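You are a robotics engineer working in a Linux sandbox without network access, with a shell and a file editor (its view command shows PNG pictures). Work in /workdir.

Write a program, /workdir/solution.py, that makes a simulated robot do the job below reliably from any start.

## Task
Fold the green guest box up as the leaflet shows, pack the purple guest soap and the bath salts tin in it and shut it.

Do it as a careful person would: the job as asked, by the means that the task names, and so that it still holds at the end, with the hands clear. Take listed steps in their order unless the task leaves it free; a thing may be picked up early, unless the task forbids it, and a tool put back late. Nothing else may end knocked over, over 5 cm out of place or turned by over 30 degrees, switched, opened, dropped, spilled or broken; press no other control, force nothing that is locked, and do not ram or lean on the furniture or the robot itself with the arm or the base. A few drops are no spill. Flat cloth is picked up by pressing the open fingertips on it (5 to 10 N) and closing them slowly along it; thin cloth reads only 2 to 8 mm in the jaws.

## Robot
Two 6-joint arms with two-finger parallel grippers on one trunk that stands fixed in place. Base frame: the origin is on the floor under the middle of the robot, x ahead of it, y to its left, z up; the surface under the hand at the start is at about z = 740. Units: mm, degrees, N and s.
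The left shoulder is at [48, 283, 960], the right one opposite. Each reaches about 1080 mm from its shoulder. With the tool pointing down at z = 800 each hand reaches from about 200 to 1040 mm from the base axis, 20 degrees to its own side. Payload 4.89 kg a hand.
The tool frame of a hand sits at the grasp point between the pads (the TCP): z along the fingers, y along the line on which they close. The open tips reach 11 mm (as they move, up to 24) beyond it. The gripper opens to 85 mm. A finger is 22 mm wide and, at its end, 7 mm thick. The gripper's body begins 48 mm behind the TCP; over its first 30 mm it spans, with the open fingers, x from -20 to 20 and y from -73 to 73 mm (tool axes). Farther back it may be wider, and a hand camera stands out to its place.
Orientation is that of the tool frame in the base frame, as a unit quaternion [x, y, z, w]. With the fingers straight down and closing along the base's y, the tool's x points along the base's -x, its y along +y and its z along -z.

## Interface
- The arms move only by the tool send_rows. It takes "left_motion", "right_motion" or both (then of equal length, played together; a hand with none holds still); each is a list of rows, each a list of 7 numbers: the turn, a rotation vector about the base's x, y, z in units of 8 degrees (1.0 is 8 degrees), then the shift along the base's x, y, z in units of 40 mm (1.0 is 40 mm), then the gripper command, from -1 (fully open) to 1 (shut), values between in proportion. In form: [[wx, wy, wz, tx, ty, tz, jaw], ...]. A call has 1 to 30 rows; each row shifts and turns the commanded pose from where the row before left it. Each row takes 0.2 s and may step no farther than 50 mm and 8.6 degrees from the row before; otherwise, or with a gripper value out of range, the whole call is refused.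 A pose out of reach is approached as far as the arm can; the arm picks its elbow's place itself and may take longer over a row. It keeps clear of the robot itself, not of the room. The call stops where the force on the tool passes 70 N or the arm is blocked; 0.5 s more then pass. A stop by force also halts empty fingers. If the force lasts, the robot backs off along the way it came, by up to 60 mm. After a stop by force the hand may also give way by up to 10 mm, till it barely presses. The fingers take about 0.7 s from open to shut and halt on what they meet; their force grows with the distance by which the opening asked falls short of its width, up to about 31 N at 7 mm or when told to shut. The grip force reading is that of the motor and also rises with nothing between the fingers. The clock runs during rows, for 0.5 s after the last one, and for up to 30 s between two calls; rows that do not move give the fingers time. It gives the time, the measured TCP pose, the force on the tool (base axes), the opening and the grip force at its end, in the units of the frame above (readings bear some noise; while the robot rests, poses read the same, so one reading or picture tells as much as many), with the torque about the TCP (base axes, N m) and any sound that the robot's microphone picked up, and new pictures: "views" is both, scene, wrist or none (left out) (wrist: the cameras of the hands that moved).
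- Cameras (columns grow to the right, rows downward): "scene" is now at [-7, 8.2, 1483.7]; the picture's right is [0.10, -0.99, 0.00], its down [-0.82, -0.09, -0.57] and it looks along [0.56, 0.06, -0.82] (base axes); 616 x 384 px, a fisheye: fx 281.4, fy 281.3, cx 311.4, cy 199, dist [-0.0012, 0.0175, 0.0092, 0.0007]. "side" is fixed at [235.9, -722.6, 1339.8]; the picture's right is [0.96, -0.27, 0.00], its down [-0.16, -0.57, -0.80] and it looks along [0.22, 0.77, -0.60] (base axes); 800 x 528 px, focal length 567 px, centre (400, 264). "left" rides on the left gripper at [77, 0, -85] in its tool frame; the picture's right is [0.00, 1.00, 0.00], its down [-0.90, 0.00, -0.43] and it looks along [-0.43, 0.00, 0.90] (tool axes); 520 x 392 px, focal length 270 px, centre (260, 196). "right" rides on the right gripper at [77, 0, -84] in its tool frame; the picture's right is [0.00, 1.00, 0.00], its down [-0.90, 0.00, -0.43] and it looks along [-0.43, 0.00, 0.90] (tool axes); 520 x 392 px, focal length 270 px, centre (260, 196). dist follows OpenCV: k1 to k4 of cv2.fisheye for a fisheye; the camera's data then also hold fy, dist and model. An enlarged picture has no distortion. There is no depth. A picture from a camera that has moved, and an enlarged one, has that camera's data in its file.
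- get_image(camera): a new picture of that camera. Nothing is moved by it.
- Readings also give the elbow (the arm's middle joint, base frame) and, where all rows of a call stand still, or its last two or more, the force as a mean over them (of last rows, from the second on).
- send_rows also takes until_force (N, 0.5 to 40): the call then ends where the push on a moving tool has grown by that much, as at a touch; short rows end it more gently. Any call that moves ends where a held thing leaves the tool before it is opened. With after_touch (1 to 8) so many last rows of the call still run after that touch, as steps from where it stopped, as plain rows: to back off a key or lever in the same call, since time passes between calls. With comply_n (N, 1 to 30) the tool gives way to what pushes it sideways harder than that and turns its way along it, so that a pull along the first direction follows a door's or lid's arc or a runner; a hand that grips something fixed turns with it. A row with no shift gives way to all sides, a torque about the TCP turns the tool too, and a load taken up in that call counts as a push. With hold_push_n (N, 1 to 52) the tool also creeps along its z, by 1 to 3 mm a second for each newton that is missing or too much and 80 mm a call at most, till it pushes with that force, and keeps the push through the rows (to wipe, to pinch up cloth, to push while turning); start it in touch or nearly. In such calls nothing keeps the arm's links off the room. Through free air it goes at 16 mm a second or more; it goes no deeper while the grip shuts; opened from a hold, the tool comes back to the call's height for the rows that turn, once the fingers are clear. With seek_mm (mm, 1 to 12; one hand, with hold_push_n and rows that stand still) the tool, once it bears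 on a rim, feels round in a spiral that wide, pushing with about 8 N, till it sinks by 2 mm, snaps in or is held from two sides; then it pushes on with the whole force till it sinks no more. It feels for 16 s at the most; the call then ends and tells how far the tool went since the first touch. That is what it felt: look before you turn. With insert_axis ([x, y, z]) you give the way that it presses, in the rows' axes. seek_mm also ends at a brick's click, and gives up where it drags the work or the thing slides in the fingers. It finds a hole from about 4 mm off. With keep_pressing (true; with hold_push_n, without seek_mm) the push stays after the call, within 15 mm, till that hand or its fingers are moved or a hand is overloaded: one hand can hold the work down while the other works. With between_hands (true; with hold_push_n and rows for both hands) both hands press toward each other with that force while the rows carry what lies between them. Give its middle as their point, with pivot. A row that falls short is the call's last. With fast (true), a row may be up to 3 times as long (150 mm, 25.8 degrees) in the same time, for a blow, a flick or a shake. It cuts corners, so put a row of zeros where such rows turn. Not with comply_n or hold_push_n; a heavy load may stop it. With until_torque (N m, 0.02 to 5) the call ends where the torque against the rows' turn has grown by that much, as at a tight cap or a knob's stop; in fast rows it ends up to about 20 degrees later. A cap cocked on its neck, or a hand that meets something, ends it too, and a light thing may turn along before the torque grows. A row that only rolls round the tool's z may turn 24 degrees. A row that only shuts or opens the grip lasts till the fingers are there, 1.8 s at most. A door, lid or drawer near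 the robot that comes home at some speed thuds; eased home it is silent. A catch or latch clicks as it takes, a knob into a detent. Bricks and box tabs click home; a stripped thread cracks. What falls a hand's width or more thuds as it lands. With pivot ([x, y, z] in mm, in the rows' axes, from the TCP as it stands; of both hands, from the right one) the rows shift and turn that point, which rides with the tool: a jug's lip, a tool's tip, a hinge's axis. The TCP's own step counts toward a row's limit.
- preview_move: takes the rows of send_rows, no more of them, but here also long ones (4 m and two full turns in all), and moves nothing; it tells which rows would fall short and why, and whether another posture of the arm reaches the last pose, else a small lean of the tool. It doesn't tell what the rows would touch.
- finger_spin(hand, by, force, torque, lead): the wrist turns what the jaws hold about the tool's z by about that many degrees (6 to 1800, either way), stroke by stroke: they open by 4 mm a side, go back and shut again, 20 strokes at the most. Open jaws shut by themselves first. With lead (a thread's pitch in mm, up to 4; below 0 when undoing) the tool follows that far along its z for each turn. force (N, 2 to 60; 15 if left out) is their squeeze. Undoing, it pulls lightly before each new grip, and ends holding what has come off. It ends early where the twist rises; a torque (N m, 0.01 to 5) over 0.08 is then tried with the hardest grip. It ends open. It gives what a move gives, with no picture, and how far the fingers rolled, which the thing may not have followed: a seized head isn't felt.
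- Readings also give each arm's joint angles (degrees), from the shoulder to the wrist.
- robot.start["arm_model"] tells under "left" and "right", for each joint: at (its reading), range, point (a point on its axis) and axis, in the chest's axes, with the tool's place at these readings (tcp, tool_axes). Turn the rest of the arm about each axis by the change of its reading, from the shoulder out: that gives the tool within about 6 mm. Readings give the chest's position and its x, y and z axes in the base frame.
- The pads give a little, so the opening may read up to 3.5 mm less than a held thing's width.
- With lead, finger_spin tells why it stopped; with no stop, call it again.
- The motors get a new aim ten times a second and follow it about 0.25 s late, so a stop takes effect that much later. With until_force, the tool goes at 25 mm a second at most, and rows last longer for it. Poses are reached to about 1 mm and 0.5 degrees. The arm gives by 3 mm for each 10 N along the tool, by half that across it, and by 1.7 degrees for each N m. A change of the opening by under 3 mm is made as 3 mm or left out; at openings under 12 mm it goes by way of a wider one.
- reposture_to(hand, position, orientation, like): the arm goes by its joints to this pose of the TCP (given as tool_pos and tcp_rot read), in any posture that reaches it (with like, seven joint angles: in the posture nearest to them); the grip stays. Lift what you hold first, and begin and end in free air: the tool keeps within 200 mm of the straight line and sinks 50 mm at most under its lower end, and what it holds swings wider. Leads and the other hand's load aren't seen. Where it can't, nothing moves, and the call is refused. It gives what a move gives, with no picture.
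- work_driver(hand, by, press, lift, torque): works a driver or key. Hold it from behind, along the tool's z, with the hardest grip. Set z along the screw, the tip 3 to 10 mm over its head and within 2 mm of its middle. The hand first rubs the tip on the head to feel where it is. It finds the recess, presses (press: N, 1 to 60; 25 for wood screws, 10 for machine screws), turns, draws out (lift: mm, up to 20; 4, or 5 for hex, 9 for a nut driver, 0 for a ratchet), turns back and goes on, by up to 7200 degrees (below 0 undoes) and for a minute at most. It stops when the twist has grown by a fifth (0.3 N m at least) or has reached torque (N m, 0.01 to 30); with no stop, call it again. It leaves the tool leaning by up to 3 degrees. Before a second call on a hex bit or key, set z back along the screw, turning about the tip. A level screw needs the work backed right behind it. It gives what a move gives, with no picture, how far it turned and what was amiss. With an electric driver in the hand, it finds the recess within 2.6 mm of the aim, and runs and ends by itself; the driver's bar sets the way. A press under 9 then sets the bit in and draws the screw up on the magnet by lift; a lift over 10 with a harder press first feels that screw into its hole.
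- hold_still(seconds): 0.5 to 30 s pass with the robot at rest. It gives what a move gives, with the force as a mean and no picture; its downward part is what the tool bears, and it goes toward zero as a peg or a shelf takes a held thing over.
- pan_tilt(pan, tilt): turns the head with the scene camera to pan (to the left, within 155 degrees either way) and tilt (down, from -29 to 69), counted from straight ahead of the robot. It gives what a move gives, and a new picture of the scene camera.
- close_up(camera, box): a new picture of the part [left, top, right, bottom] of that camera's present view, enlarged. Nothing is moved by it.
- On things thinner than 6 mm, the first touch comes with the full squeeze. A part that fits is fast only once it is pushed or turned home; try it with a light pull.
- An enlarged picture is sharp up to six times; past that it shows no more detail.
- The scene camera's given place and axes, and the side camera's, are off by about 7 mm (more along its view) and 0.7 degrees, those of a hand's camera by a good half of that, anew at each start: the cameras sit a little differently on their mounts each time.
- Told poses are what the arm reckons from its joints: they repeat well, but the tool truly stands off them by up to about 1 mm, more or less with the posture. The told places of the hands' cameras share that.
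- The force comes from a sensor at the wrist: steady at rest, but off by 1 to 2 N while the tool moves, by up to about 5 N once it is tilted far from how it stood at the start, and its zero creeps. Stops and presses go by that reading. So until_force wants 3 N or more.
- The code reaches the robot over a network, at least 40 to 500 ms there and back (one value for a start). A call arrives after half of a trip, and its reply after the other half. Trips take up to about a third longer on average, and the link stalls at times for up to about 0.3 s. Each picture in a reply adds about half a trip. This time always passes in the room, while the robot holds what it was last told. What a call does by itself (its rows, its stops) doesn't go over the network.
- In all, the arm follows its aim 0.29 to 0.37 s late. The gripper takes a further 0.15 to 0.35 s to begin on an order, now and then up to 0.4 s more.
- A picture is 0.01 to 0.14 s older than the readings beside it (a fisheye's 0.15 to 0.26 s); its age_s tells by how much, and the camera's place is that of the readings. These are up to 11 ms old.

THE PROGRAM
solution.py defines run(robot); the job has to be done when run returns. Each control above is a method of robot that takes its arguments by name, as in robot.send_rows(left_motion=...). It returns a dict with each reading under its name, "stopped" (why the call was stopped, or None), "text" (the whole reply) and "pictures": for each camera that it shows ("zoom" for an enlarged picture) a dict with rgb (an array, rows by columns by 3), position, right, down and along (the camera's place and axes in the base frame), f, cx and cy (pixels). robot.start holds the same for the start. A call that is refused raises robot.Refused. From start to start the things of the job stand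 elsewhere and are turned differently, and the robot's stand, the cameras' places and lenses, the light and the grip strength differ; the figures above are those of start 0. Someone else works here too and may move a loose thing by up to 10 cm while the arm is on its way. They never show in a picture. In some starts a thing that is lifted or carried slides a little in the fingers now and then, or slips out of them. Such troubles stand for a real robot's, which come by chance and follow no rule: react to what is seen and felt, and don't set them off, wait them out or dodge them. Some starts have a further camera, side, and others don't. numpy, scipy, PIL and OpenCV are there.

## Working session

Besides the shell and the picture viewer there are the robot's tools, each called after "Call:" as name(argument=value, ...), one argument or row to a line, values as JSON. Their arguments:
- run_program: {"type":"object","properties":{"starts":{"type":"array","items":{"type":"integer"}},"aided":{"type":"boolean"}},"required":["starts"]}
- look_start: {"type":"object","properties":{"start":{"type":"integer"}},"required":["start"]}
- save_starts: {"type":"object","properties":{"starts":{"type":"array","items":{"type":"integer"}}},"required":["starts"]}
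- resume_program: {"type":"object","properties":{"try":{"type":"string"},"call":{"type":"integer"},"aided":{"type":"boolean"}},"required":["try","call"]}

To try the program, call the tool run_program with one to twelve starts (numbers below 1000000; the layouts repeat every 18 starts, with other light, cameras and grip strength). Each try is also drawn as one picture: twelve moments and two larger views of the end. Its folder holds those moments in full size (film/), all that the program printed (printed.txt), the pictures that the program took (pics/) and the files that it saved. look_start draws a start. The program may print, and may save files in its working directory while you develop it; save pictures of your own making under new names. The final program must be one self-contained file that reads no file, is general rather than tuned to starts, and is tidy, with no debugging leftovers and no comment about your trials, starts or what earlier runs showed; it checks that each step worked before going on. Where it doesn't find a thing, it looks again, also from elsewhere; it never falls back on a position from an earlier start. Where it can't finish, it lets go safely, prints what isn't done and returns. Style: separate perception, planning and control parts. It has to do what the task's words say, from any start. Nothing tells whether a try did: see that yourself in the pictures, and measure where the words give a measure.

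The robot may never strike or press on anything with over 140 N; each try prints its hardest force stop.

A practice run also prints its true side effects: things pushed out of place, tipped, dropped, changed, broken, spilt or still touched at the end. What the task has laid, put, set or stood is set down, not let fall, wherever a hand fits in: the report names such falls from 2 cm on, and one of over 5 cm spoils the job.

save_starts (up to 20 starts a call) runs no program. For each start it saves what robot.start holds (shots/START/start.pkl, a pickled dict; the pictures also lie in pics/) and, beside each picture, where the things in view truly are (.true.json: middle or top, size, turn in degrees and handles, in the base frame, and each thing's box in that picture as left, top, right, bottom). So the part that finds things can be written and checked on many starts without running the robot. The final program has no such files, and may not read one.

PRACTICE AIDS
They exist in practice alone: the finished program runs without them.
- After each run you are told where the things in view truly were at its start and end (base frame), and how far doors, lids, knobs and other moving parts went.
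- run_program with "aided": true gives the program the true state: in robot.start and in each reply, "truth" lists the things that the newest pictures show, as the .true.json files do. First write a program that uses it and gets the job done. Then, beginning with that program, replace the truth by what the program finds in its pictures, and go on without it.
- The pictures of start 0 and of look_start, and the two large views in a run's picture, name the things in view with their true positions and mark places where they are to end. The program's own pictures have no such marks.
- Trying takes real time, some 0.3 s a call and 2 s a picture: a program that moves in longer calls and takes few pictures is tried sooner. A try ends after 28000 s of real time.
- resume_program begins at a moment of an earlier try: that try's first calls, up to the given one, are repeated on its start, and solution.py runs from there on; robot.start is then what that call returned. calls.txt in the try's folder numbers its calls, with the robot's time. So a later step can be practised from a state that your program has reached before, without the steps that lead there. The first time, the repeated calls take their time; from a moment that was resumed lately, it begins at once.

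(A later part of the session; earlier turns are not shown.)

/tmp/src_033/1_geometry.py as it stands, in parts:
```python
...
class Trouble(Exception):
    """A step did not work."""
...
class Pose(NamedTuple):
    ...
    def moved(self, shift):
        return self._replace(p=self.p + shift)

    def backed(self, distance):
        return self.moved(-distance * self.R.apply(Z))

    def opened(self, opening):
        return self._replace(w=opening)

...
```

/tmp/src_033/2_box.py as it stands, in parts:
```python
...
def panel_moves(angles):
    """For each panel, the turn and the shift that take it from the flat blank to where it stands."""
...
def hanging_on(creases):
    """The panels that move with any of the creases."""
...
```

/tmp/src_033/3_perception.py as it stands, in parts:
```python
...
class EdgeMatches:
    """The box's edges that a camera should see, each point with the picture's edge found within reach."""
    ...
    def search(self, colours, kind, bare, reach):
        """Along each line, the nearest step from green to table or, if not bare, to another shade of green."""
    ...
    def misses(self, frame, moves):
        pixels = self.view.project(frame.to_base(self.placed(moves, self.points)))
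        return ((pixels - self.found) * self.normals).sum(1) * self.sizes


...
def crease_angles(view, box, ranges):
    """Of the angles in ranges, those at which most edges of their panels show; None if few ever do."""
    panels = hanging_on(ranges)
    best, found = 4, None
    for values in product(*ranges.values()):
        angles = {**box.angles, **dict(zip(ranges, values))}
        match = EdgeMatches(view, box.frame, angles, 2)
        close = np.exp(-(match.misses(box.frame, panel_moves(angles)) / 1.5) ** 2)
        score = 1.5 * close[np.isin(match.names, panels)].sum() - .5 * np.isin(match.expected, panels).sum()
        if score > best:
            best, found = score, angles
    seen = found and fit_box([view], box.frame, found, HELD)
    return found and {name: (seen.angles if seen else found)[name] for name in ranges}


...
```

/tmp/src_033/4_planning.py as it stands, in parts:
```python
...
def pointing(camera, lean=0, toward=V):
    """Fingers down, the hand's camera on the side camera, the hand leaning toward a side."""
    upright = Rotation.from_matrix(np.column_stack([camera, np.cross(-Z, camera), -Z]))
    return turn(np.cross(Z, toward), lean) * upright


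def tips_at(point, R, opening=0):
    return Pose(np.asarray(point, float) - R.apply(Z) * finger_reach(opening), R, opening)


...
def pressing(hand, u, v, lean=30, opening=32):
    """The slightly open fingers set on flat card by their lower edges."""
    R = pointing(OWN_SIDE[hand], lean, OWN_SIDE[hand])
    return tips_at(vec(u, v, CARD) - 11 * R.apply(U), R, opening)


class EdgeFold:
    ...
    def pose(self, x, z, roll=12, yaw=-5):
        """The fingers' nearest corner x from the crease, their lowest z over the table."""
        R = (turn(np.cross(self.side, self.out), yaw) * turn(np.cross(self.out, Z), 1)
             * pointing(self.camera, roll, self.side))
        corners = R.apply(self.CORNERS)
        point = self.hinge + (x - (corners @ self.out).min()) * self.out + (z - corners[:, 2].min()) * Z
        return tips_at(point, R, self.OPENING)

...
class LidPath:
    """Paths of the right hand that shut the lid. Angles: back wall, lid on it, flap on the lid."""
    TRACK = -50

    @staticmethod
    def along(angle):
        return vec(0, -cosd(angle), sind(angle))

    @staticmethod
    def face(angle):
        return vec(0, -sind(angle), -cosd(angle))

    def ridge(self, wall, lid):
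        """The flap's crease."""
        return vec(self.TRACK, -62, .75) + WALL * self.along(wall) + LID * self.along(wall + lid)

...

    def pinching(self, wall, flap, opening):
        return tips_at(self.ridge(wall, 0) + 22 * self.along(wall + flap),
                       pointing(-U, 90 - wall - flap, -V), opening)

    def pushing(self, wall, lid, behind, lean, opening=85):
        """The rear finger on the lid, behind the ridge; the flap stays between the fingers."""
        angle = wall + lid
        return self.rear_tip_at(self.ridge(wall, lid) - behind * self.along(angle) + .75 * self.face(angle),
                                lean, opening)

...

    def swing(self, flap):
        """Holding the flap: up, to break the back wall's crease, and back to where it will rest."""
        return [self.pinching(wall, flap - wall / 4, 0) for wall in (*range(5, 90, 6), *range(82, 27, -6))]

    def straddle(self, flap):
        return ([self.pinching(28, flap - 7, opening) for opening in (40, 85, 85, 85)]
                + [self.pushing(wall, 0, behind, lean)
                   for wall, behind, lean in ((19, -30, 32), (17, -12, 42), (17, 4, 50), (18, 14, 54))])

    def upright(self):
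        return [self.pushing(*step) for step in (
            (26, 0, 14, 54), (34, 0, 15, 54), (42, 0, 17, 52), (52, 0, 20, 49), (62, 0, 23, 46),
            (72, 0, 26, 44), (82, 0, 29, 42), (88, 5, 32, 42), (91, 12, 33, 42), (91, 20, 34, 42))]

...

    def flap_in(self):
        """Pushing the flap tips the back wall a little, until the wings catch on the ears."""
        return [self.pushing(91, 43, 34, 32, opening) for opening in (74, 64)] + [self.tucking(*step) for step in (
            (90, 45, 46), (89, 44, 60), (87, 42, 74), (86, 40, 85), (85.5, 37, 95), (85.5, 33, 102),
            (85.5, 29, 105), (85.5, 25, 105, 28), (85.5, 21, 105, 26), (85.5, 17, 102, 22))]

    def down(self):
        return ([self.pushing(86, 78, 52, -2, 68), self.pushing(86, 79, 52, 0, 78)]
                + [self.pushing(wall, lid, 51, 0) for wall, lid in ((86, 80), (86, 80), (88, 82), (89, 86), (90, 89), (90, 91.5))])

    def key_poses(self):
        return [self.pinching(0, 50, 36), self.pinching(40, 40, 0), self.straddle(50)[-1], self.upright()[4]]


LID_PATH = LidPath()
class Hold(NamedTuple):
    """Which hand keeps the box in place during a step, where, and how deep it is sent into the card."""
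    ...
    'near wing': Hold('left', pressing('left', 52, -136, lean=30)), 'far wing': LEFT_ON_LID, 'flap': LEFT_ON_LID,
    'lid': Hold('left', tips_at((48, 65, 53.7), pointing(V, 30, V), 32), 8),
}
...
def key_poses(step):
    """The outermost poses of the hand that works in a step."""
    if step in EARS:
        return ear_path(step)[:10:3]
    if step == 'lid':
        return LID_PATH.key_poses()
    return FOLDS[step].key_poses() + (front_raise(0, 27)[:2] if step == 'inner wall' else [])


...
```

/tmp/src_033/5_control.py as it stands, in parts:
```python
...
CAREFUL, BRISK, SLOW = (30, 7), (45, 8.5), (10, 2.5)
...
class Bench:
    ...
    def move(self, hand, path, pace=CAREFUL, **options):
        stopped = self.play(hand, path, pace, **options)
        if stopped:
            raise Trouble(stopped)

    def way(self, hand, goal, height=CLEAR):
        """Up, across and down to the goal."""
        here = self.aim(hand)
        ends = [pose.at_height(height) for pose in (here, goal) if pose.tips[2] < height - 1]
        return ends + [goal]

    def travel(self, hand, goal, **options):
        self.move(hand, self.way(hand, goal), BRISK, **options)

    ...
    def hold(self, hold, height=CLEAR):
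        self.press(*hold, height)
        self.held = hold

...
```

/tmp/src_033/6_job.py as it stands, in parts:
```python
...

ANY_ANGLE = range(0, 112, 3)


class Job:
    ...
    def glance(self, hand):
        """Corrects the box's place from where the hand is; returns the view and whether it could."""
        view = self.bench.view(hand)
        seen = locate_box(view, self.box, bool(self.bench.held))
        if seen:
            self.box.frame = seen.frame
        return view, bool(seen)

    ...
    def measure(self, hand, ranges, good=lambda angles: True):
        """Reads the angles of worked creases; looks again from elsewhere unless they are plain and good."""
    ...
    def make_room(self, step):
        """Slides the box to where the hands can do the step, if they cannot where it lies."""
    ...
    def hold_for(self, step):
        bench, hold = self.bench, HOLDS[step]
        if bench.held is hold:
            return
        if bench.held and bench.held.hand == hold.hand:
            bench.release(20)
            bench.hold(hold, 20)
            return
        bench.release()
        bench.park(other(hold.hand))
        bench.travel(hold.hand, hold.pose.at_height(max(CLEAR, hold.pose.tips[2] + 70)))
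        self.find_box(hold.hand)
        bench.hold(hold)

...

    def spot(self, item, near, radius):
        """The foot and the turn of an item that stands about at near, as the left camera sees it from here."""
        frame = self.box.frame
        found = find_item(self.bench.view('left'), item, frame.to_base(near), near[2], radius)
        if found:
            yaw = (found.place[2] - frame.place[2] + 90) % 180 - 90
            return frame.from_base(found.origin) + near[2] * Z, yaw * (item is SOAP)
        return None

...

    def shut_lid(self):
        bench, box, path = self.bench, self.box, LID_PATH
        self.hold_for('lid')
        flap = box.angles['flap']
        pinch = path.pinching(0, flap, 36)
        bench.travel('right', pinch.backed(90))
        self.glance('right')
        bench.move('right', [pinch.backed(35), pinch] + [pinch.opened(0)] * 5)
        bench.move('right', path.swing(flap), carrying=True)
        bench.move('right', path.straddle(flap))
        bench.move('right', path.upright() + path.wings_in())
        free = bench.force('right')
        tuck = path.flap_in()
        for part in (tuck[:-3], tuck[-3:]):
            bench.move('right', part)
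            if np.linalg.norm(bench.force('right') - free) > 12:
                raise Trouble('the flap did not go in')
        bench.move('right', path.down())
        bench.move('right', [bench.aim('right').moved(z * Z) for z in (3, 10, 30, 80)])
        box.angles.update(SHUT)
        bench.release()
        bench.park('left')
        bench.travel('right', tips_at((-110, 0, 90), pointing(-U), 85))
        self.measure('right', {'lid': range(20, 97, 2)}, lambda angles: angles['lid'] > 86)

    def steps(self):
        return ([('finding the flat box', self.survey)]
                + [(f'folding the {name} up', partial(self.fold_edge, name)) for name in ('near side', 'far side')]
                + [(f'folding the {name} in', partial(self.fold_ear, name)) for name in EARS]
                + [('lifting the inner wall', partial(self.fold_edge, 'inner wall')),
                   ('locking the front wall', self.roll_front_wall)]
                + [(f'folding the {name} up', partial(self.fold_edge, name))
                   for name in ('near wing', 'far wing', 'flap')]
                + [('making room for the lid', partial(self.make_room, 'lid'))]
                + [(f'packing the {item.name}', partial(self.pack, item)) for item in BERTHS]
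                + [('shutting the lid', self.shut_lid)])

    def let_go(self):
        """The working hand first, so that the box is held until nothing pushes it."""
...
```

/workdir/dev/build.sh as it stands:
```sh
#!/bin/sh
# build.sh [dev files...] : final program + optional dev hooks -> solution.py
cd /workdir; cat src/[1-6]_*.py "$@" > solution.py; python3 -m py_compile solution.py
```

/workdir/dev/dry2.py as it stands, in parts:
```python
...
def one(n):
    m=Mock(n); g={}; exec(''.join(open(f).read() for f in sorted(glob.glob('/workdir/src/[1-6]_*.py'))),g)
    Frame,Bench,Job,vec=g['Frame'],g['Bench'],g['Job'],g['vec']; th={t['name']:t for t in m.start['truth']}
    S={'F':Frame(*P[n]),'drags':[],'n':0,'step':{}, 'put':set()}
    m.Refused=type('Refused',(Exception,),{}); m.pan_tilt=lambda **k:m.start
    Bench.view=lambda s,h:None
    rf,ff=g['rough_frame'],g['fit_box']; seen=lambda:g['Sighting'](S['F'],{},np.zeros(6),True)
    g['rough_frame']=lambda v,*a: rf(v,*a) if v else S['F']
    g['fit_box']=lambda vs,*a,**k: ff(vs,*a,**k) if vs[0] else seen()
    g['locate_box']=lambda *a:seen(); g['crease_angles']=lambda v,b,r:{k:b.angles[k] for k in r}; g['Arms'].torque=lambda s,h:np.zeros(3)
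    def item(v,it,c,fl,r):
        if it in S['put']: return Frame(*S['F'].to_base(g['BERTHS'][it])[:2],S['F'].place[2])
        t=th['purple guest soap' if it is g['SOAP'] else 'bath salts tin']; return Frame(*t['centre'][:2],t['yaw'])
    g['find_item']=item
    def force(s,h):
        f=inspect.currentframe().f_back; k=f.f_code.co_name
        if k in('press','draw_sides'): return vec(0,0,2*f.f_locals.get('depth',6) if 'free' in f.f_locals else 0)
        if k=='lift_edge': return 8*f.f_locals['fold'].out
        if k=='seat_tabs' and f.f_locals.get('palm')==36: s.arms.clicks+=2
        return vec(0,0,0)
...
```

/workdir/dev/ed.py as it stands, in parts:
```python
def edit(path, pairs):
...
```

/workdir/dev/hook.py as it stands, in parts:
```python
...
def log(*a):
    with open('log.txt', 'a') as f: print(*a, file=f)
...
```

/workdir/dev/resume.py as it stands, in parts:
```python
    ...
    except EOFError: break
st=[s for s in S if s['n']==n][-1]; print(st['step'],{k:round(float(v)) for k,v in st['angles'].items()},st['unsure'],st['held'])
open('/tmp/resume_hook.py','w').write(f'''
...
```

```bash
cd /workdir; python3 - <<'E'
exec(open('dev/ed.py').read())
edit('3_perception.py',[
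(('    panels = hanging_on(ranges)\n    best, found = 4, None','    seen = found and fit_box'),'''    panels, reach = hanging_on(ranges), 2 * len(ranges)
    best, found = -np.inf, None
    for values in product(*ranges.values()):
        angles = {**box.angles, **dict(zip(ranges, values))}
        match = EdgeMatches(view, box.frame, angles, reach)
        close = np.exp(-(match.misses(box.frame, panel_moves(angles)) / (.75 * reach)) ** 2)
        score = 1.5 * close[np.isin(match.names, panels)].sum() - .5 * np.isin(match.expected, panels).sum()
        if score > 4 and score - match.against > best:
            best, found = score - match.against, angles
''')])
edit('4_planning.py',[
(('    def pinching(self, wall, flap, opening):','    def pushing('),'''    def pinching(self, wall, lid, flap, opening):
        angle = wall + lid + flap
        return tips_at(self.ridge(wall, lid) + 22 * self.along(angle), pointing(-U, 90 - angle, -V), opening)

'''),
(('    def swing(self, flap):','    def flap_in(self):'),'''    def swing(self, wall, lid, flap):
        """Raises lid and back wall by the flap, drawn taut so that only the wall's crease gives, and lets go."""
        pinch = self.pinching(wall, lid, flap, 36)
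        path = [pinch.backed(35), pinch] + [pinch.opened(0)] * 5
        path += [self.pinching(angle, 0, flap - angle / 4, 0).moved(angle / 30 * self.along(angle))
                 for angle in (*np.arange(wall + .7 * lid + 5, 81, 6), 83, *range(77, 31, -6))]
        free = self.pinching(32, 0, flap - 7, 40)
        return path + [free] * 3 + [free.backed(35), free.backed(70)]

    def wings_in(self, wall, lid):
        """Gets the rear finger behind the lid, and pushes the wall upright and the wings into the box."""
        totals = [step[0] + step[1] for step in self.PUSHES]
        behind, lean = (np.interp(wall + lid, totals, column) for column in np.transpose(self.PUSHES)[2:])
        entry = self.pushing(wall, lid, behind, lean).moved(24 * self.face(wall + lid))
        return [entry.backed(70), entry] + [self.pushing(*step) for step, total in zip(self.PUSHES, totals)
                                            if total > min(wall + lid - 4, totals[-2])]

'''),
('''    TRACK = -50
''','''    TRACK = -50
    PUSHES = ((26, 0, 14, 54), (34, 0, 15, 54), (42, 0, 17, 52), (52, 0, 20, 49), (62, 0, 23, 46), (72, 0, 26, 44),
              (82, 0, 29, 42), (88, 5, 32, 42), (91, 12, 33, 42), (91, 20, 34, 42), (91, 28, 34, 40), (91, 36, 34, 37),
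              (91, 43, 34, 33))
'''),
("        return [self.pinching(0, 50, 36), self.pinching(40, 40, 0), self.straddle(50)[-1], self.upright()[4]]",
 "        return [self.pinching(0, 0, 50, 36), self.pinching(40, 0, 40, 0), self.pushing(18, 0, 14, 54),\n                self.pushing(*self.PUSHES[4])]"),
("    'lid': Hold('left', tips_at","    'back wall': Hold('left', pressing('left', 15, 12, lean=20, opening=24)),\n    'lid': Hold('left', tips_at"),
("    if step == 'lid':\n","    if step in ('back wall', 'lid'):\n"),
])
edit('6_job.py',[
("ANY_ANGLE = range(0, 112, 3)\n","ANY_ANGLE = range(0, 112, 3)\nREAR = {'back wall': range(0, 91, 6), 'lid': range(0, 91, 6)}\n"),
("        if bench.held and bench.held.hand == hold.hand:\n","        if bench.held and bench.held.hand == hold.hand and abs(bench.held.pose.p - hold.pose.p)[1] < 20:\n"),
("    def spot(self, item, near, radius):",'''    def measure_rear(self, good=lambda angles: True):
        self.bench.travel('right', tips_at((10, -110, 220), pointing(-U), 40))
        self.measure('right', REAR, good)

    def crease_back_wall(self):
        """Breaks the back wall's crease while the empty box can still be held by its base."""
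        bench, box = self.bench, self.box
        if box.unsure:
            self.measure_rear()
        self.make_room('lid')
        self.hold_for('back wall')
        path = LID_PATH.swing(*(box.angles.get(name, 0) for name in (*REAR, 'flap')))
        bench.travel('right', path[0].backed(55))
        self.glance('right')
        box.unsure.update(REAR)
        bench.move('right', path)
        box.angles.update({'back wall': 32, 'flap': box.angles['flap'] - 4})
        self.measure_rear(lambda angles: angles['back wall'] > max(16, angles['lid']))

    def spot(self, item, near, radius):'''),
(('    def shut_lid(self):','        bench.move(\'right\', path.down())'),'''    def shut_lid(self):
        bench, box, path = self.bench, self.box, LID_PATH
        if box.unsure:
            self.measure_rear()
        self.hold_for('lid')
        push, tuck = path.wings_in(box.angles['back wall'], box.angles['lid']), path.flap_in()
        bench.move('right', bench.way('right', push[0], 220), BRISK)
        self.glance('right')
        box.unsure.update(REAR)
        bench.move('right', push[:2])
        free = bench.force('right')
        for what, part in (('wings', push[2:]), ('flap', tuck[:-3]), ('flap', tuck[-3:])):
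            bench.move('right', part)
            if np.linalg.norm(bench.force('right') - free) > 12:
                raise Trouble(f'the {what} did not go in')
'''),
('''        bench.travel('right', tips_at((-110, 0, 90), pointing(-U), 85))
        self.measure('right', {'lid': range(20, 97, 2)}, lambda angles: angles['lid'] > 86)
''','''        bench.travel('right', tips_at((15, 0, 140), pointing(-U, 22, -U), 85))
        self.measure('right', {'lid': range(20, 97, 2)}, lambda angles: angles['lid'] > 84)
'''),
("[('making room for the lid', partial(self.make_room, 'lid'))]","[('creasing the back wall', self.crease_back_wall)]"),
])
E
sed -i "s/g\['crease_angles'\]=lambda v,b,r:{k:b.angles\[k\] for k in r}/g['crease_angles']=lambda v,b,r:{k:b.angles.get(k,0) for k in r}/" dev/dry2.py
time V=1 python3 dev/dry2.py 2>&1 | cut -c1-330
```

```text
0 [439. -79.  -1.] t=346 joint 8 near wing/right j2; arms 12 shut_lid/link/link2; leaflet 30 far side/right f-1; table 34 crease_back_wall/right link; near side:[  18. -120.   13.]
   arms #23far side:22(link/link2) #27far side:17(w3/link2) #54roll_front_wall:16(link/w3) #81near wing:19(link/link) #86far wing:21(w3/link) #91far wing:20(link/link) #138shut_lid:14(link/link) #139shut_lid:12(link/link2) #140shut_lid:12(link/link2)
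   joint #80near wing:8(right j2)
   leaflet #29far side:30(right f-1)
1 [ 392. -130.    3.] t=415 joint 8 near wing/right j2; arms 12 shut_lid/link/link2; leaflet 20 far wing/right f1; table 34 crease_back_wall/right link; near side:[ 6.  0. -6.] far side:[-30.   0.   0.] near back ear:[30. 20.  3.] inner wall:[ 12. -20.  -6.] near wing:[ 18. 100.  -6.] crease_back_wall:[0. 0. 9.]
   arms #23far side:22(link/link2) #81roll_front_wall:16(link/w3) #113near wing:19(link/link) #118far wing:21(w3/link) #123far wing:20(link/link) #175shut_lid:14(link/link) #176shut_lid:12(link/link2) #177shut_lid:12(link/link2) #178shut_lid:13(link/link2)
   leaflet #36far side:29(right f1) #37far side:29(right f1) #62inner wall:29(left f1) #119far wing:23(right f1) #120far wing:20(right f1) #121far wing:20(right f1) #122far wing:28(right f1)
2 [343. -28.  -6.] t=359 joint 8 near wing/right j2; arms 12 shut_lid/link/link2; leaflet 25 far wing/right f-1; table 34 crease_back_wall/right link; near side:[ 30. -20.  -6.] near wing:[-24.  80.  21.]
   arms #23far side:22(link/link2) #27far side:17(w3/link2) #54roll_front_wall:16(link/w3) #86near wing:19(link/link) #91far wing:21(w3/link) #96far wing:20(link/link) #143shut_lid:14(link/link) #144shut_lid:12(link/link2) #145shut_lid:12(link/link2) #146shut_lid:23(link/link2)
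   leaflet #29far side:29(right f1) #30far side:29(right f1) #92far wing:28(right f-1) #93far wing:25(right f-1) #94far wing:25(right f-1)
3 [ 394. -116.   27.] t=336 joint 8 near wing/right j2; arms 12 shut_lid/link/link2; leaflet 15 far wing/right f-1; table 34 crease_back_wall/right link;
   arms #18far side:22(link/link2) #22far side:17(w3/link2) #49roll_front_wall:16(link/w3) #76near wing:19(link/link) #81far wing:21(w3/link) #86far wing:20(link/link) #133shut_lid:14(link/link) #134shut_lid:12(link/link2) #135shut_lid:12(link/link2)
   leaflet #82far wing:18(right f-1) #83far wing:15(right f-1) #84far wing:15(right f-1) #85far wing:20(right f-1)
4 [ 408. -194.  -27.] t=351 joint 7 near wing/right j2; arms 12 shut_lid/link/link2; leaflet 26 far side/right f-1; table 34 crease_back_wall/right link; near side:[30.  0. 45.]
   arms #24far side:22(link/link2) #28far side:17(w3/link2) #55roll_front_wall:16(link/w3) #82near wing:19(link/link) #87far wing:21(w3/link) #92far wing:20(link/link) #139shut_lid:14(link/link) #140shut_lid:12(link/link2) #141shut_lid:12(link/link2)
   joint #81near wing:7(right j2)
   leaflet #29far side:28(right f-1) #30far side:26(right f-1) #31far side:26(right f-1)
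5 [ 400. -186.    7.] t=367 joint 5 near wing/right j2; arms 12 shut_lid/link/link2; leaflet 24 far wing/right f-1; table 34 crease_back_wall/right link; near back ear:[18. 20. 11.] far wing:[-6.  0. -9.]
   arms #18far side:22(link/link2) #22far side:17(w3/link2) #59roll_front_wall:16(link/w3) #86near wing:19(link/link) #103far wing:20(link/link) #150shut_lid:14(link/link) #151shut_lid:12(link/link2) #152shut_lid:12(link/link2)
   joint #82near wing:7(right j2) #83near wing:6(right j2) #84near wing:6(right j2) #85near wing:5(right j2)
   leaflet #99far wing:26(right f-1) #100far wing:24(right f-1) #101far wing:24(right f-1)
6 [ 362. -219.   19.] t=412 joint 7 near wing/right j2; arms 12 shut_lid/link/link2; leaflet 25 near front ear/right f-1; table 34 crease_back_wall/right link; near side:[ 12.  20. -22.] near back ear:[66. 20. -9.] inner wall:[-24. -40.   0.] near wing:[ 24. 160.   9.] far wing:[-54. -20.   3.]
   arms #23far side:22(link/link2) #27far side:17(w3/link2) #74roll_front_wall:16(link/w3) #106near wing:19(link/link) #123far wing:20(link/link) #170shut_lid:14(link/link) #171shut_lid:12(link/link2) #172shut_lid:12(link/link2) #173shut_lid:20(link/link2)
   joint #44far back ear:7(right j2) #102near wing:7(right j2) #103near wing:7(right j2) #104near wing:7(right j2) #137crease_back_wall:8(right j2)
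   leaflet #46near front ear:25(right f-1)
7 [440. -99.   1.] t=345 joint 9 near wing/right j2; arms 12 shut_lid/link/link2; leaflet 61 far side/right f-1; table 34 crease_back_wall/right link; near side:[18.  0.  5.]
   arms #23far side:22(link/link2) #27far side:17(w3/link2) #54roll_front_wall:16(link/w3) #81near wing:19(link/link) #86far wing:21(w3/link) #91far wing:20(link/link) #138shut_lid:14(link/link) #139shut_lid:12(link/link2) #140shut_lid:12(link/link2) #141shut_lid:20(link/link2)
8 [ 388. -210.   -9.] t=361 joint 6 near wing/right j2; arms 12 shut_lid/link/link2; leaflet 7 far wing/right f-1; table 34 crease_back_wall/right link; near back ear:[-12. 100.  36.]
   arms #18far side:22(link/link2) #22far side:17(w3/link2) #60roll_front_wall:16(link/w3) #87near wing:19(link/link) #92far wing:21(w3/link) #97far wing:20(link/link) #144shut_lid:14(link/link) #145shut_lid:12(link/link2) #146shut_lid:12(link/link2)
   joint #83near wing:7(right j2) #84near wing:7(right j2) #85near wing:7(right j2) #86near wing:6(right j2)
   leaflet #93far wing:11(right f-1) #94far wing:7(right f-1) #95far wing:7(right f-1) #96far wing:13(right f-1)
9 [401. -24.   8.] t=356 joint 6 near wing/right j2; arms 12 shut_lid/link/link2; leaflet 10 far wing/right link2; table 34 crease_back_wall/right link; far side:[ -12. -120.   19.]
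   arms #18far side:22(link/link2) #56roll_front_wall:16(link/w3) #83near wing:19(link/link) #88far wing:21(w3/link) #93far wing:20(link/link) #140shut_lid:14(link/link) #141shut_lid:12(link/link2) #142shut_lid:12(link/link2)
   joint #80near wing:8(right j2) #81near wing:8(right j2) #82near wing:6(right j2)
   leaflet #30far side:29(right f-1) #31far side:26(right f-1) #32far side:26(right f-1) #38near front ear:29(right f-1) #89far wing:14(right link2) #90far wing:10(right link2) #91far wing:11(right link2) #92far wing:18(right link2)
10 [365. -28. -15.] t=349 joint 8 crease_back_wall/right j2; arms 12 shut_lid/link/link2; leaflet 19 far wing/right f-1; table 34 crease_back_wall/right link; near wing:[18. 40. 18.]
   arms #18far side:21(w2/w3) #22far side:17(w3/link2) #49roll_front_wall:16(link/w3) #81near wing:19(link/link) #86far wing:21(w3/link) #91far wing:20(link/link) #138shut_lid:14(link/link) #139shut_lid:12(link/link2) #140shut_lid:12(link/link2) #141shut_lid:19(link/link2)
   leaflet #87far wing:22(right f-1) #88far wing:19(right f-1) #89far wing:19(right f-1) #90far wing:26(right f-1)
11 [430. -29. -27.] t=351 joint 8 near wing/right j2; arms 12 shut_lid/link/link2; leaflet 55 far side/right f1; table 34 crease_back_wall/right link; near side:[ 0.  0. 24.]
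   arms #23far side:22(link/link2) #27far side:17(w3/link2) #54roll_front_wall:16(link/w3) #81near wing:19(link/link) #86far wing:21(w3/link) #91far wing:20(link/link) #138shut_lid:14(link/link) #139shut_lid:12(link/link2) #140shut_lid:12(link/link2) #141shut_lid:13(link/link2)
12 [ 346. -151.   -5.] t=373 joint 8 near wing/right j2; arms 12 shut_lid/link/link2; leaflet 26 inner wall/left f1; table 34 crease_back_wall/right link; near back ear:[66. 20. -4.] near wing:[ 18. 100.  -3.] crease_back_wall:[0. 0. 9.]
   arms #18far side:22(link/link2) #22far side:17(w3/link2) #59roll_front_wall:16(link/w3) #91near wing:19(link/link) #96far wing:21(w3/link) #101far wing:20(link/link) #153shut_lid:14(link/link) #154shut_lid:12(link/link2) #155shut_lid:12(link/link2) #156shut_lid:13(link/link2)
   leaflet #50inner wall:26(left f1) #98far wing:28(right f1) #99far wing:28(right f1)
13 [ 401. -231.   -7.] t=382 joint 7 near wing/right j2; arms 12 shut_lid/link/link2; leaflet 29 far wing/right f-1; table 34 crease_back_wall/right link; near back ear:[ 78. -20.  -2.] near wing:[-72. 100.  33.] far wing:[-12.   0.  -6.]
   arms #18far side:22(link/link2) #22far side:17(w3/link2) #59roll_front_wall:16(link/w3) #92near wing:19(link/link) #109far wing:20(link/link) #156shut_lid:14(link/link) #157shut_lid:12(link/link2) #158shut_lid:12(link/link2)
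   joint #91near wing:7(right j2)
   leaflet #41near front ear:30(right f-1) #106far wing:29(right f-1) #107far wing:29(right f-1)
14 [391. -32.  -1.] t=355 joint 7 Item(name='soap'/left j2; arms 12 shut_lid/link/link2; leaflet 21 far side/right f1; table 34 crease_back_wall/right link; near side:[12.  0. -2.] near wing:[12.  0.  9.]
   arms #23far side:22(link/link2) #27far side:17(w3/link2) #54roll_front_wall:16(link/w3) #86near wing:19(link/link) #91far wing:21(w3/link) #96far wing:20(link/link) #143shut_lid:14(link/link) #144shut_lid:12(link/link2) #145shut_lid:12(link/link2) #146shut_lid:20(link/link2)
   joint #118Item(name='soap':7(left j2) #119Item(name='soap':7(left j2)
   leaflet #28far side:24(right f1) #29far side:21(right f1) #30far side:21(right f1) #31far side:29(right f1) #45inner wall:26(left f1) #92far wing:25(right f-1) #93far wing:22(right f-1) #94far wing:22(right f-1)
15 [400. -30.   0.] t=355 joint 6 near wing/right j2; arms 12 shut_lid/link/link2; leaflet 15 far side/right f1; table 34 crease_back_wall/right link; near side:[12.  0. -3.] crease_back_wall:[0. 0. 3.]
   arms #23far side:22(link/link2) #27far side:17(w3/link2) #54roll_front_wall:16(link/w3) #81near wing:19(link/link) #86far wing:21(w3/link) #91far wing:20(link/link) #143shut_lid:14(link/link) #144shut_lid:12(link/link2) #145shut_lid:12(link/link2) #146shut_lid:16(link/link2)
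   joint #77near wing:7(right j2) #78near wing:6(right j2) #79near wing:6(right j2)
   leaflet #28far side:18(right f1) #29far side:15(right f1) #30far side:15(right f1) #31far side:23(right f1)
16 [ 343. -212.   17.] t=366 joint 8 near wing/right j2; arms 12 shut_lid/link/link2; leaflet 21 far wing/right f-1; table 34 crease_back_wall/right link; near side:[ 24. 100.  10.] near wing:[-6. 60.  0.] far wing:[-6.  0. -3.]
   arms #23far side:22(link/link2) #27far side:17(w3/link2) #54roll_front_wall:16(link/w3) #86near wing:19(link/link) #103far wing:20(link/link) #150shut_lid:14(link/link) #151shut_lid:12(link/link2) #152shut_lid:12(link/link2)
   joint #83near wing:8(right j2) #84near wing:8(right j2)
   leaflet #99far wing:23(right f-1) #100far wing:21(right f-1) #101far wing:21(right f-1) #102far wing:26(right f-1)
17 [ 413. -187.   14.] t=355 joint 7 near wing/right j2; arms 12 shut_lid/link/link2; leaflet 23 far wing/right f1; table 34 crease_back_wall/right link; near back ear:[ 30. -80.   4.]
   arms #18far side:22(link/link2) #22far side:17(w3/link2) #59roll_front_wall:16(link/w3) #86near wing:19(link/link) #91far wing:21(w3/link) #96far wing:20(link/link) #143shut_lid:14(link/link) #144shut_lid:12(link/link2) #145shut_lid:12(link/link2)
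   joint #15near side:8(right j2) #16near side:8(right j2) #85near wing:7(right j2)
   leaflet #92far wing:26(right f1) #93far wing:23(right f1) #94far wing:24(right f1)
real	1m53.505s
user	1m50.499s
sys	0m3.127s
```

```bash
cd /workdir; sed -i "s/^st=\[s for s in S if s\['n'\]==n\]\[-1\];/import os\nst=[s for s in S if s['n']==n][-1]; st['step']=os.environ.get('STEP',st['step']);/" dev/resume.py
sed -i "s/^PROBE = .*/PROBE = ('shut_lid', 'crease_back_wall')/; s/^CHUNK = .*/CHUNK = {'crease_back_wall': 5, 'shut_lid': 4}/" dev/hook.py
STEP='crease_back_wall ' python3 dev/resume.py 031_start3 158; python3 -c "import ast;ast.parse(open('solution.py').read())"
```

```text
crease_back_wall  {'near side': 91, 'far side': 91, 'near back ear': 82, 'far back ear': 81, 'near front ear': 90, 'far front ear': 90, 'inner wall': 93, 'front wall': 90, 'wall top': 87, 'near wing': 98, 'far wing': 96, 'flap': 51} set() ['far wing']
```

Call:
resume_program(
  try="031_start3",
  call=158,
  aided=true,
)

```text
start 3: the program ran to its end; ended at 437 s after 57 calls; force stops 0; side effects: guest soap was dropped, not set down; purple guest soap was let fall 18 cm into its place; picture: runs/034_start3/film.png
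truly, at the start (base frame, mm): green guest box middle [394.0, -115.0, 741.0], turned -153.0 degrees; purple guest soap middle [441.0, 224.0, 754.0], turned 47.0 degrees; green guest box inside top [394.0, -117.0, 742.0], turned -153.0 degrees; bath salts tin middle [374.0, 293.0, 754.0], turned 36.0 degrees; guest box leaflet middle [745.0, -129.0, 873.0], turned -95.0 degrees; red soap tray middle [407.0, 258.0, 745.0], turned 44.0 degrees; green guest box left lid wing middle [561.0, -230.0, 741.0], turned to 0.0 degrees (shut 90.0, open 0.0); green guest box left back ear middle [530.0, -146.0, 741.0], turned to 0.0 degrees (shut 90.0, open 0.0); green guest box left front ear middle [450.0, 13.0, 741.0], turned to -0.0 degrees (shut 90.0, open 0.0); green guest box lid middle [473.0, -271.0, 741.0], turned to -0.0 degrees (shut 90.0, open 0.0); green guest box lid flap middle [509.0, -344.0, 741.0], turned to -0.0 degrees (shut 90.0, open 0.0); green guest box left side middle [490.0, -67.0, 741.0], turned to -0.0 degrees (shut 90.0, open 0.0); green guest box back wall middle [434.0, -195.0, 741.0], turned to -0.0 degrees (shut 90.0, open 0.0); green guest box inner wall middle [327.0, 16.0, 741.0], turned to -0.0 degrees (shut 90.0, open 0.0); green guest box right lid wing middle [387.0, -318.0, 741.0], turned to 0.0 degrees (shut 90.0, open 0.0); green guest box wall top middle [340.0, -10.0, 741.0], turned to -0.0 degrees (shut 90.0, open 0.0)
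truly, at the end (base frame, mm): green guest box middle [375.0, -229.0, 741.0], turned -139.0 degrees; purple guest soap middle [424.0, -86.0, 749.0], turned -61.0 degrees; green guest box inside top [376.0, -230.0, 742.0], turned -139.0 degrees; bath salts tin middle [374.0, 293.0, 754.0], turned 36.0 degrees; green guest box lid flap middle [515.0, -391.0, 851.0], turned to 41.9 degrees (shut 90.0, open 0.0); green guest box right lid wing middle [417.0, -393.0, 815.0], turned to 95.4 degrees (shut 90.0, open 0.0); red soap tray middle [407.0, 258.0, 745.0], turned 44.0 degrees; green guest box lid middle [479.0, -350.0, 796.0], turned to 8.8 degrees (shut 90.0, open 0.0); green guest box left lid wing middle [531.0, -294.0, 815.0], turned to 95.3 degrees (shut 90.0, open 0.0); green guest box right back ear middle [373.0, -315.0, 772.0], turned to 82.9 degrees (shut 90.0, open 0.0); green guest box back wall middle [432.0, -295.0, 752.0], turned to 25.0 degrees (shut 90.0, open 0.0); green guest box right side middle [310.0, -285.0, 768.0], turned to 79.8 degrees (shut 90.0, open 0.0); green guest box left back ear middle [460.0, -240.0, 772.0], turned to 82.3 degrees (shut 90.0, open 0.0); green guest box right front ear middle [292.0, -221.0, 773.0], turned to 88.0 degrees (shut 90.0, open 0.0); green guest box inner wall middle [328.0, -174.0, 797.0], turned to 63.8 degrees (shut 90.0, open 0.0); green guest box left side middle [440.0, -173.0, 768.0], turned to 79.9 degrees (shut 90.0, open 0.0)
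truly, parts that move: green guest box left lid wing turns from 90 (shut) to 0 (open) degrees: 0 at the start, 0 to 95.4 on the way, 95.3 at the end; green guest box left back ear turns from 90 (shut) to 0 (open) degrees: 0 at the start, 0 to 87.7 on the way, 82.3 at the end; green guest box left front ear turns from 90 (shut) to 0 (open) degrees: -0 at the start, -0 to 88.5 on the way, 87.7 at the end; green guest box lid turns from 90 (shut) to 0 (open) degrees: -0 at the start, -0 to 32.2 on the way, 8.8 at the end; green guest box lid flap turns from 90 (shut) to 0 (open) degrees: -0 at the start, -0 to 49.6 on the way, 41.9 at the end; green guest box left side turns from 90 (shut) to 0 (open) degrees: -0 at the start, -0 to 91.4 on the way, 79.9 at the end; green guest box back wall turns from 90 (shut) to 0 (open) degrees: -0 at the start, -0 to 70.7 on the way, 25 at the end; green guest box inner wall turns from 90 (shut) to 0 (open) degrees: -0 at the start, -0 to 102.5 on the way, 63.8 at the end
Gave up packing the soap: the soap was not gripped. Not done: packing the soap, packing the tin, shutting the lid.
```

```bash
cd /workdir; cat runs/034_start3/log.txt | sed -E 's/ (FFE|NFE|FBE|NBE|NW)=[0-9]+//g; s/(left|right)_mean[^|]*//' | cut -c1-190; head -3 runs/034_start3/calls.txt; wc -l runs/034_start3/calls.txt
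```

```text
#158 == crease_back_wall  t0
  #159 lift_off t330 L(-0.6 -142.8 99.8) e(-0.4 -0.6 -0.2) F(0 -2 1) w34.8 
  #160 park t334 R(-172.0 -387.0 249.6) e(-0.5 -0.4 -0.4) F(0 0 0) w0.0 
  #161 hold_for t336 L(14.3 0.5 99.8) e(-0.6 -0.9 -0.3) F(-0 -1 2) w23.5 
#162 LOC err(-1.2 -1.7 -0.1) truemoved(1.4 1.5 -0.3) FS=91 FW=95 F=49 FW=90 NS=91 WT=87 0.3s
  #163 press t338 L(14.8 2.0 17.2) e(-0.4 0.2 0.0) F(0 -1 1) w23.5 T-0.01 
  #164 press t340 L(15.2 1.4 5.6) e(0.1 -0.2 10.2) F(-1 4 25) w24.9 T0.13 
  #165 crease_back_wall t342 R(-50.5 -303.3 87.7) e(-0.6 0.2 -0.2) F(-1 0 -0) w36.1 
#166 LOC err(-0.5 -2.9 0) truemoved(1.3 1.7 0.2) FS=91 FW=95 F=49 FW=90 IW=92 NS=91 WT=87 0.3s
  #167 crease_back_wall t346 R(-50.2 -244.7 18.4) e(-0.2 1.2 1.4) F(-1 4 3) w2.0  | FS=91 FW=95 F=50 FW=90 IW=92 NS=91 WT=87 (0.5 2.7 0)
  #169 crease_back_wall t348 R(-49.7 -233.9 69.7) e(0.4 1.7 -0.9) F(1 6 -3) w2.0  | BW=12 FS=89 FW=95 F=44 FW=90 IW=92 L=7 NS=90 WT=87 (0.6 2.0 0.3)
  #171 crease_back_wall t350 R(-50.0 -179.4 145.8) e(0 1.5 -3.0) F(0 5 -8) w2.0  | BW=22 FS=88 FW=95 F=30 FW=90 IW=102 L=32 NS=89 WT=77 (0.5 0.9 0.0) TILT2
  #173 crease_back_wall t353 R(-50.3 -93.9 189.1) e(-0.2 -0.1 -1.5) F(0 1 -7) w2.0  | BW=71 FS=87 FW=95 F=28 FW=88 IW=84 L=9 NS=87 WT=50 (0.8 0.6 0.4)
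  #175 crease_back_wall t355 R(-49.4 -148.6 170.1) e(0.6 0.3 -0.7) F(1 4 -7) w2.0  | BW=54 FS=87 FW=95 F=34 FW=88 IW=84 L=7 NS=87 WT=50 (0.9 0.5 0.4)
  #177 crease_back_wall t358 R(-50.1 -212.5 112.4) e(-0.1 -0.1 -0.3) F(0 1 0) w40.0  | BW=26 FS=87 FW=95 F=42 FW=88 IW=84 L=9 NS=87 WT=50 (0.9 0.5 0.4)
  #179 crease_back_wall t360 R(-50.0 -229.9 181.2) e(0 -0.6 0.6) F(0 1 -0) w40.0  | BW=26 FS=87 FW=95 F=42 FW=88 IW=84 L=9 NS=87 WT=50 (0.9 0.5 0.4)
  #181 measure_rear t362 R(10.1 -109.7 220.1) e(0.0 0.3 0.1) F(0 0 1) w40.0 
#182 LOC err(-5.9 1.0 0.2) truemoved(0.9 0.5 0.4) BW=26 FS=87 FW=95 F=42 FW=88 IW=84 L=9 NS=87 WT=50 0.4s
#182 RANGE back wall -1 true 25.7 lid -1 true 8.6 6.7s
  #183 measure t371 R(-34.9 -110.8 239.5) e(0.2 -0.8 -0.5) F(0 0 0) w40.0 
#184 LOC FAIL truemoved(6.0 -0.9 -0.3) BW=26 FS=87 FW=95 F=42 FW=88 IW=84 L=9 NS=87 WT=50 0.9s
#184 RANGE back wall 30 true 25.7 lid 0 true 8.6 6.5s
#184 == pack soap t371
  #185 lift_off t380 L(19.6 1.4 99.9) e(0.3 0.1 0) F(-0 -2 1) w27.5 
  #186 park t382 R(-169.0 -386.3 250.2) e(0.1 -0.5 0.2) F(0 0 -0) w0.0 
  #187 search t385 L(222.6 318.9 170.5) e(-0.4 -0.2 0.5) F(-0 -0 -0) w85.0 
#188 ITEM soap floor 5.0 (-2.7 -2.2 -0.1) ('true', '(217.0 273.4 14.0)', 0)
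  #189 fetch t388 L(213.2 272.5 85.1) e(-0.4 -0.4 0) F(0 -0 0) w76.3 
#190 ITEM soap floor 5.0 (-2.2 -3.8 -0.2) ('true', '(217.0 273.4 14.0)', 0)
  #191 pick t390 L(213.3 271.6 35.1) e(0.1 0.5 -0.2) F(-0 -1 0) w62.5 
  #192 pick t392 L(213.5 271.6 15.2) e(0.3 0.5 -0.1) F(-0 -0 0) w62.5 
  #193 pick t394 L(213.6 271.5 12.1) e(0.4 0.4 0.1) F(-0 0 0) w46.0  
  #194 carry t398 L(-30.2 -5.7 72.6) e(-0.3 0.4 0.0) F(0 -0 1) w46.0 
#195 LOC FAIL truemoved(-60.4 -86.6 9.5) BW=26 FS=80 FW=95 F=42 FW=54 IW=64 L=9 NS=80 WT=44 0.4s
  #196 find_box t401 L(9.9 -94.8 203.2) e(0.0 0.2 0.7) F(0 -0 -1) w46.0 
#197 LOC FAIL truemoved(-60.4 -86.7 9.5) BW=26 FS=80 FW=95 F=42 FW=51 IW=64 L=9 WT=44 0.7s
  #198 find_box t404 L(10.2 44.6 172.0) e(0.2 -0.4 -0.5) F(0 -1 -0) w46.0 
#199 LOC FAIL truemoved(-60.4 -86.6 9.5) BW=26 FS=80 F=42 FW=51 IW=64 NS=80 WT=44 0.7s
  #200 find_box t408 L(-0.1 -20.3 192.9) e(0.0 -0.3 0.4) F(1 -0 -1) w46.0 
#201 LOC FAIL truemoved(-60.4 -86.7 9.5) FS=80 FW=95 F=42 FW=51 IW=64 NS=80 WT=44 0.7s
#201 !! Trouble the box was not found 
  #202 let_go t410 R(-168.7 -386.4 250.3) e(0.4 -0.5 0.3) F(0 0 -0) w0.0  
  #203 let_go t412 L(-0.1 -20.2 200.2) e(0 -0.1 0.2) F(0 -0 -0) w56.1  heard: thud
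  #204 let_go t415 L(263.5 379.9 249.1) e(-1.0 0.1 -0.9) F(0 -1 -0) w0.0 
#204 == pack soap t415
  #205 search t417 L(222.8 319.4 169.3) e(-0.3 0.2 -0.7) F(-0 -1 0) w85.0 
#206 ITEM soap floor 5.0 None ('true', '(49.4 12.0 9.0)', 0)
  #207 search t420 L(19.6 -0.5 170.7) e(-0.4 -0.6 0.7) F(-0 -0 0) w85.0 
#208 ITEM soap floor 1.5 (-0.4 -2.6 -0.4) ('true', '(49.4 12.0 9.0)', 0)
  #209 fetch t424 L(48.7 10.2 84.6) e(0.9 0.3 -0.5) F(-0 -1 0) w76.3 
#210 ITEM soap floor 1.5 (1.7 -3.3 -0.4) ('true', '(49.4 12.0 9.0)', 0)
  #211 pick t426 L(49.3 8.3 32.4) e(0.0 -0.1 0.6) F(0 -1 0) w62.5 
  #212 pick t428 L(49.2 8.2 16.0) e(0.0 0.0 0.0) F(-0 -1 0) w62.5 stopped in row 1 (left hand): the force on the tool changed by as much as was asked; the commanded pose now lies on the row'
#212 !! Trouble the soap was not gripped 
  #213 let_go t430 R(-169.9 -385.8 250.6) e(-0.8 0.1 0.6) F(-0 0 0) w0.0 
  #214 let_go t433 L(49.3 8.6 200.3) e(0.1 0.4 0.2) F(-0 -1 -0) w76.3 
  #215 let_go t437 L(264.1 379.6 250.9) e(-0.3 -0.2 0.9) F(-0 -1 0) w0.0 
1 1.6 s send_rows
2 4.3 s send_rows
3 5.6 s pan_tilt
215 runs/034_start3/calls.txt
```

View /workdir/runs/034_start3/film.png

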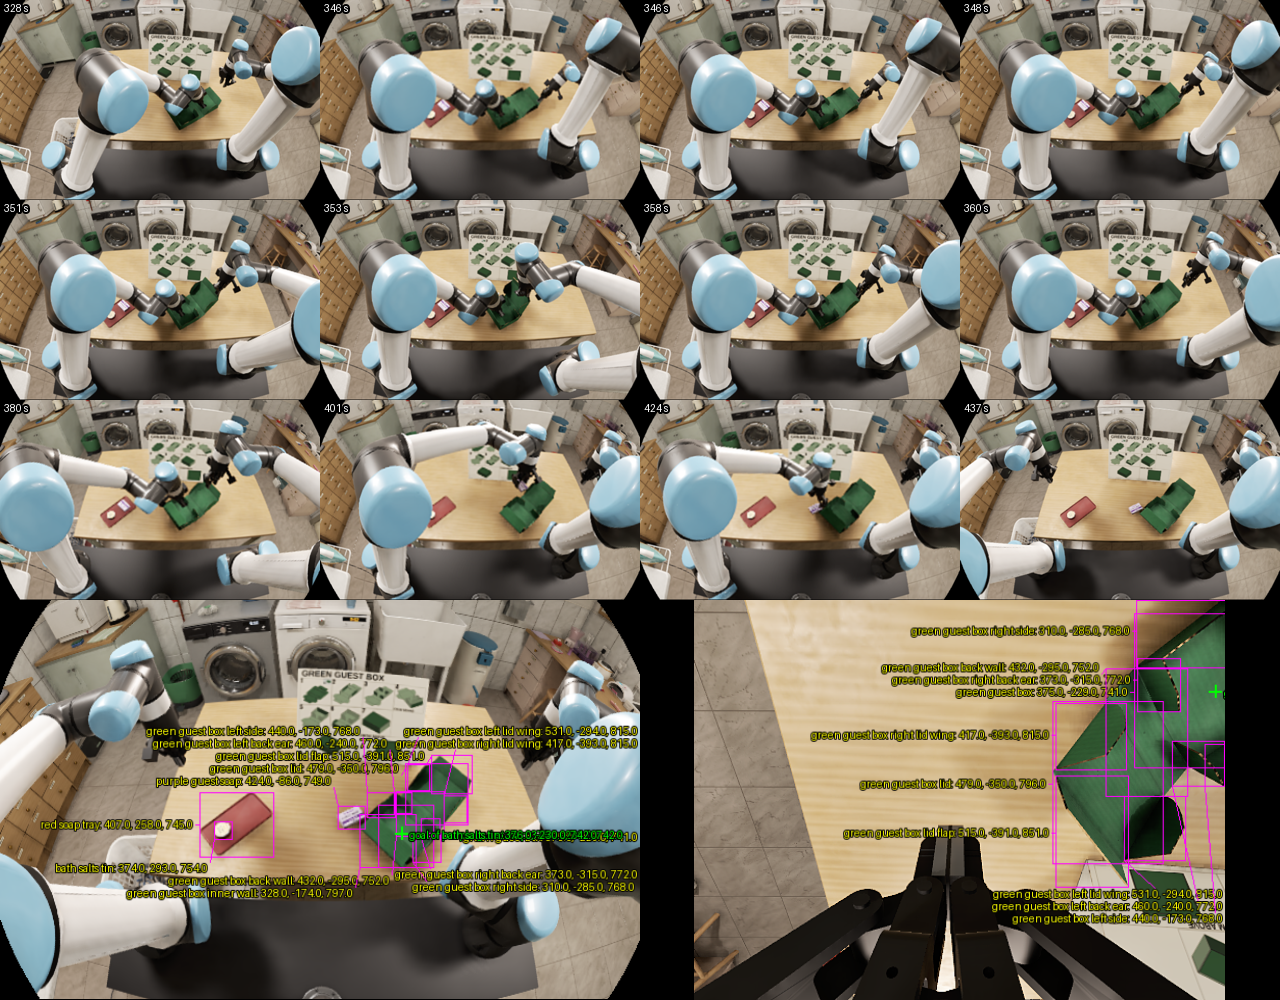

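```bash
cd /workdir
python3 - <<'E'
import re,glob
for run in sorted(glob.glob('runs/03[13]_*')):
    step='';out=[];last=None
    for l in open(run+'/log.txt'):
        m=re.match(r'#\d+ == (.*) t',l)
        if m: step=m.group(1).replace('fold_','').replace('edge ','').replace('ear ','',1).strip()
        a=re.search(r'FBE=(\d+)',l); b=re.search(r'NBE=(\d+)',l)
        if a and b and 'shut_lid' not in step:
            c=(int(b.group(1)),int(a.group(1)))
            if last is None or max(abs(c[0]-last[0]),abs(c[1]-last[1]))>1: out.append(f'{step[:9]}:{c[0]}/{c[1]}'); last=c
    print(run[5:],*out)
E
grep -n "== fold_ear near back" -A8 runs/033_start10/log.txt | cut -c1-150; sed -n '/== shut_lid/,$p' runs/033_start14/log.txt | grep -E "shut_lid t" | sed -E 's/.*\| //; s/ (FFE|NFE|IW|WT|NW)=[0-9]+//g; s/ FW=[0-9]+//g' | head -8
```

```text
031_start1 far back :83/87
031_start12 far back :84/84 roll_fron:81/81
031_start3 far back :83/82 roll_fron:80/78
031_start7 far back :84/84 roll_fron:81/78
031_start8 far back :83/83 roll_fron:80/76
033_start10 far back :84/87 nwing:84/85
033_start14 far back :83/85 roll_fron:84/82
033_start2 far back :84/84 roll_fron:83/81
033_start6 far back :86/84 roll_fron:85/80
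42:#41 == fold_ear near back ear t71
43-  #42 fold_ear t75 R(-122.7 -110.4 100.0) e(-0.3 0.3 0) F(0 0 0) w16.8 
44-#43 LOC err(-1.0 1.9 0.1) truemoved(0.4 -2.2 0) FS=73 NS=73 0.2s
45-  #44 fold_ear t82 R(-76.0 -61.7 100.0) e(0.6 -0.8 0.1) F(0 0 0) w68.6 
46-#45 LOC err(-0.5 2.2 0.0) truemoved(1.0 -1.9 -0.1) FS=73 NBE=85 NS=70 0.2s
47-#45 RANGE near back ear 84 true 84.6 1.8s
48-#45 == fold_ear far back ear t82
49-  #46 fold_ear t85 R(122.7 -109.8 100.7) e(0.4 0.7 0.7) F(-0 -0 0) w16.8 
50-#47 LOC err(-0.2 1.7 0) truemoved(0.5 -2.2 0) FS=73 NBE=84 NS=70 0.2s
  #218 shut_lid t425 R(-50.9 -302.3 89.0) e(-0.9 0.2 0.5) F(0 -0 -0) w36.0 
FBE=82 FS=91 F=51 NS=91 (-1.2 1.9 0.1)
FBE=82 FS=91 F=51 NS=91 (-1.2 1.9 0.1)
FBE=83 FS=90 F=44 L=9 NS=90 (-1.2 2.2 0.2) TILT2
FBE=84 FS=89 F=35 L=24 NS=89 (-1.2 2.5 0.0) TILT3
FBE=88 FS=89 F=29 L=19 NS=89 (-0.8 5.3 0.1) TILT1
FBE=88 FS=89 F=28 L=14 NS=89 (-0.5 7.0 0.1) TILT1
FBE=87 FS=89 F=34 L=10 NS=89 (-0.3 4.2 0.1) TILT1
```

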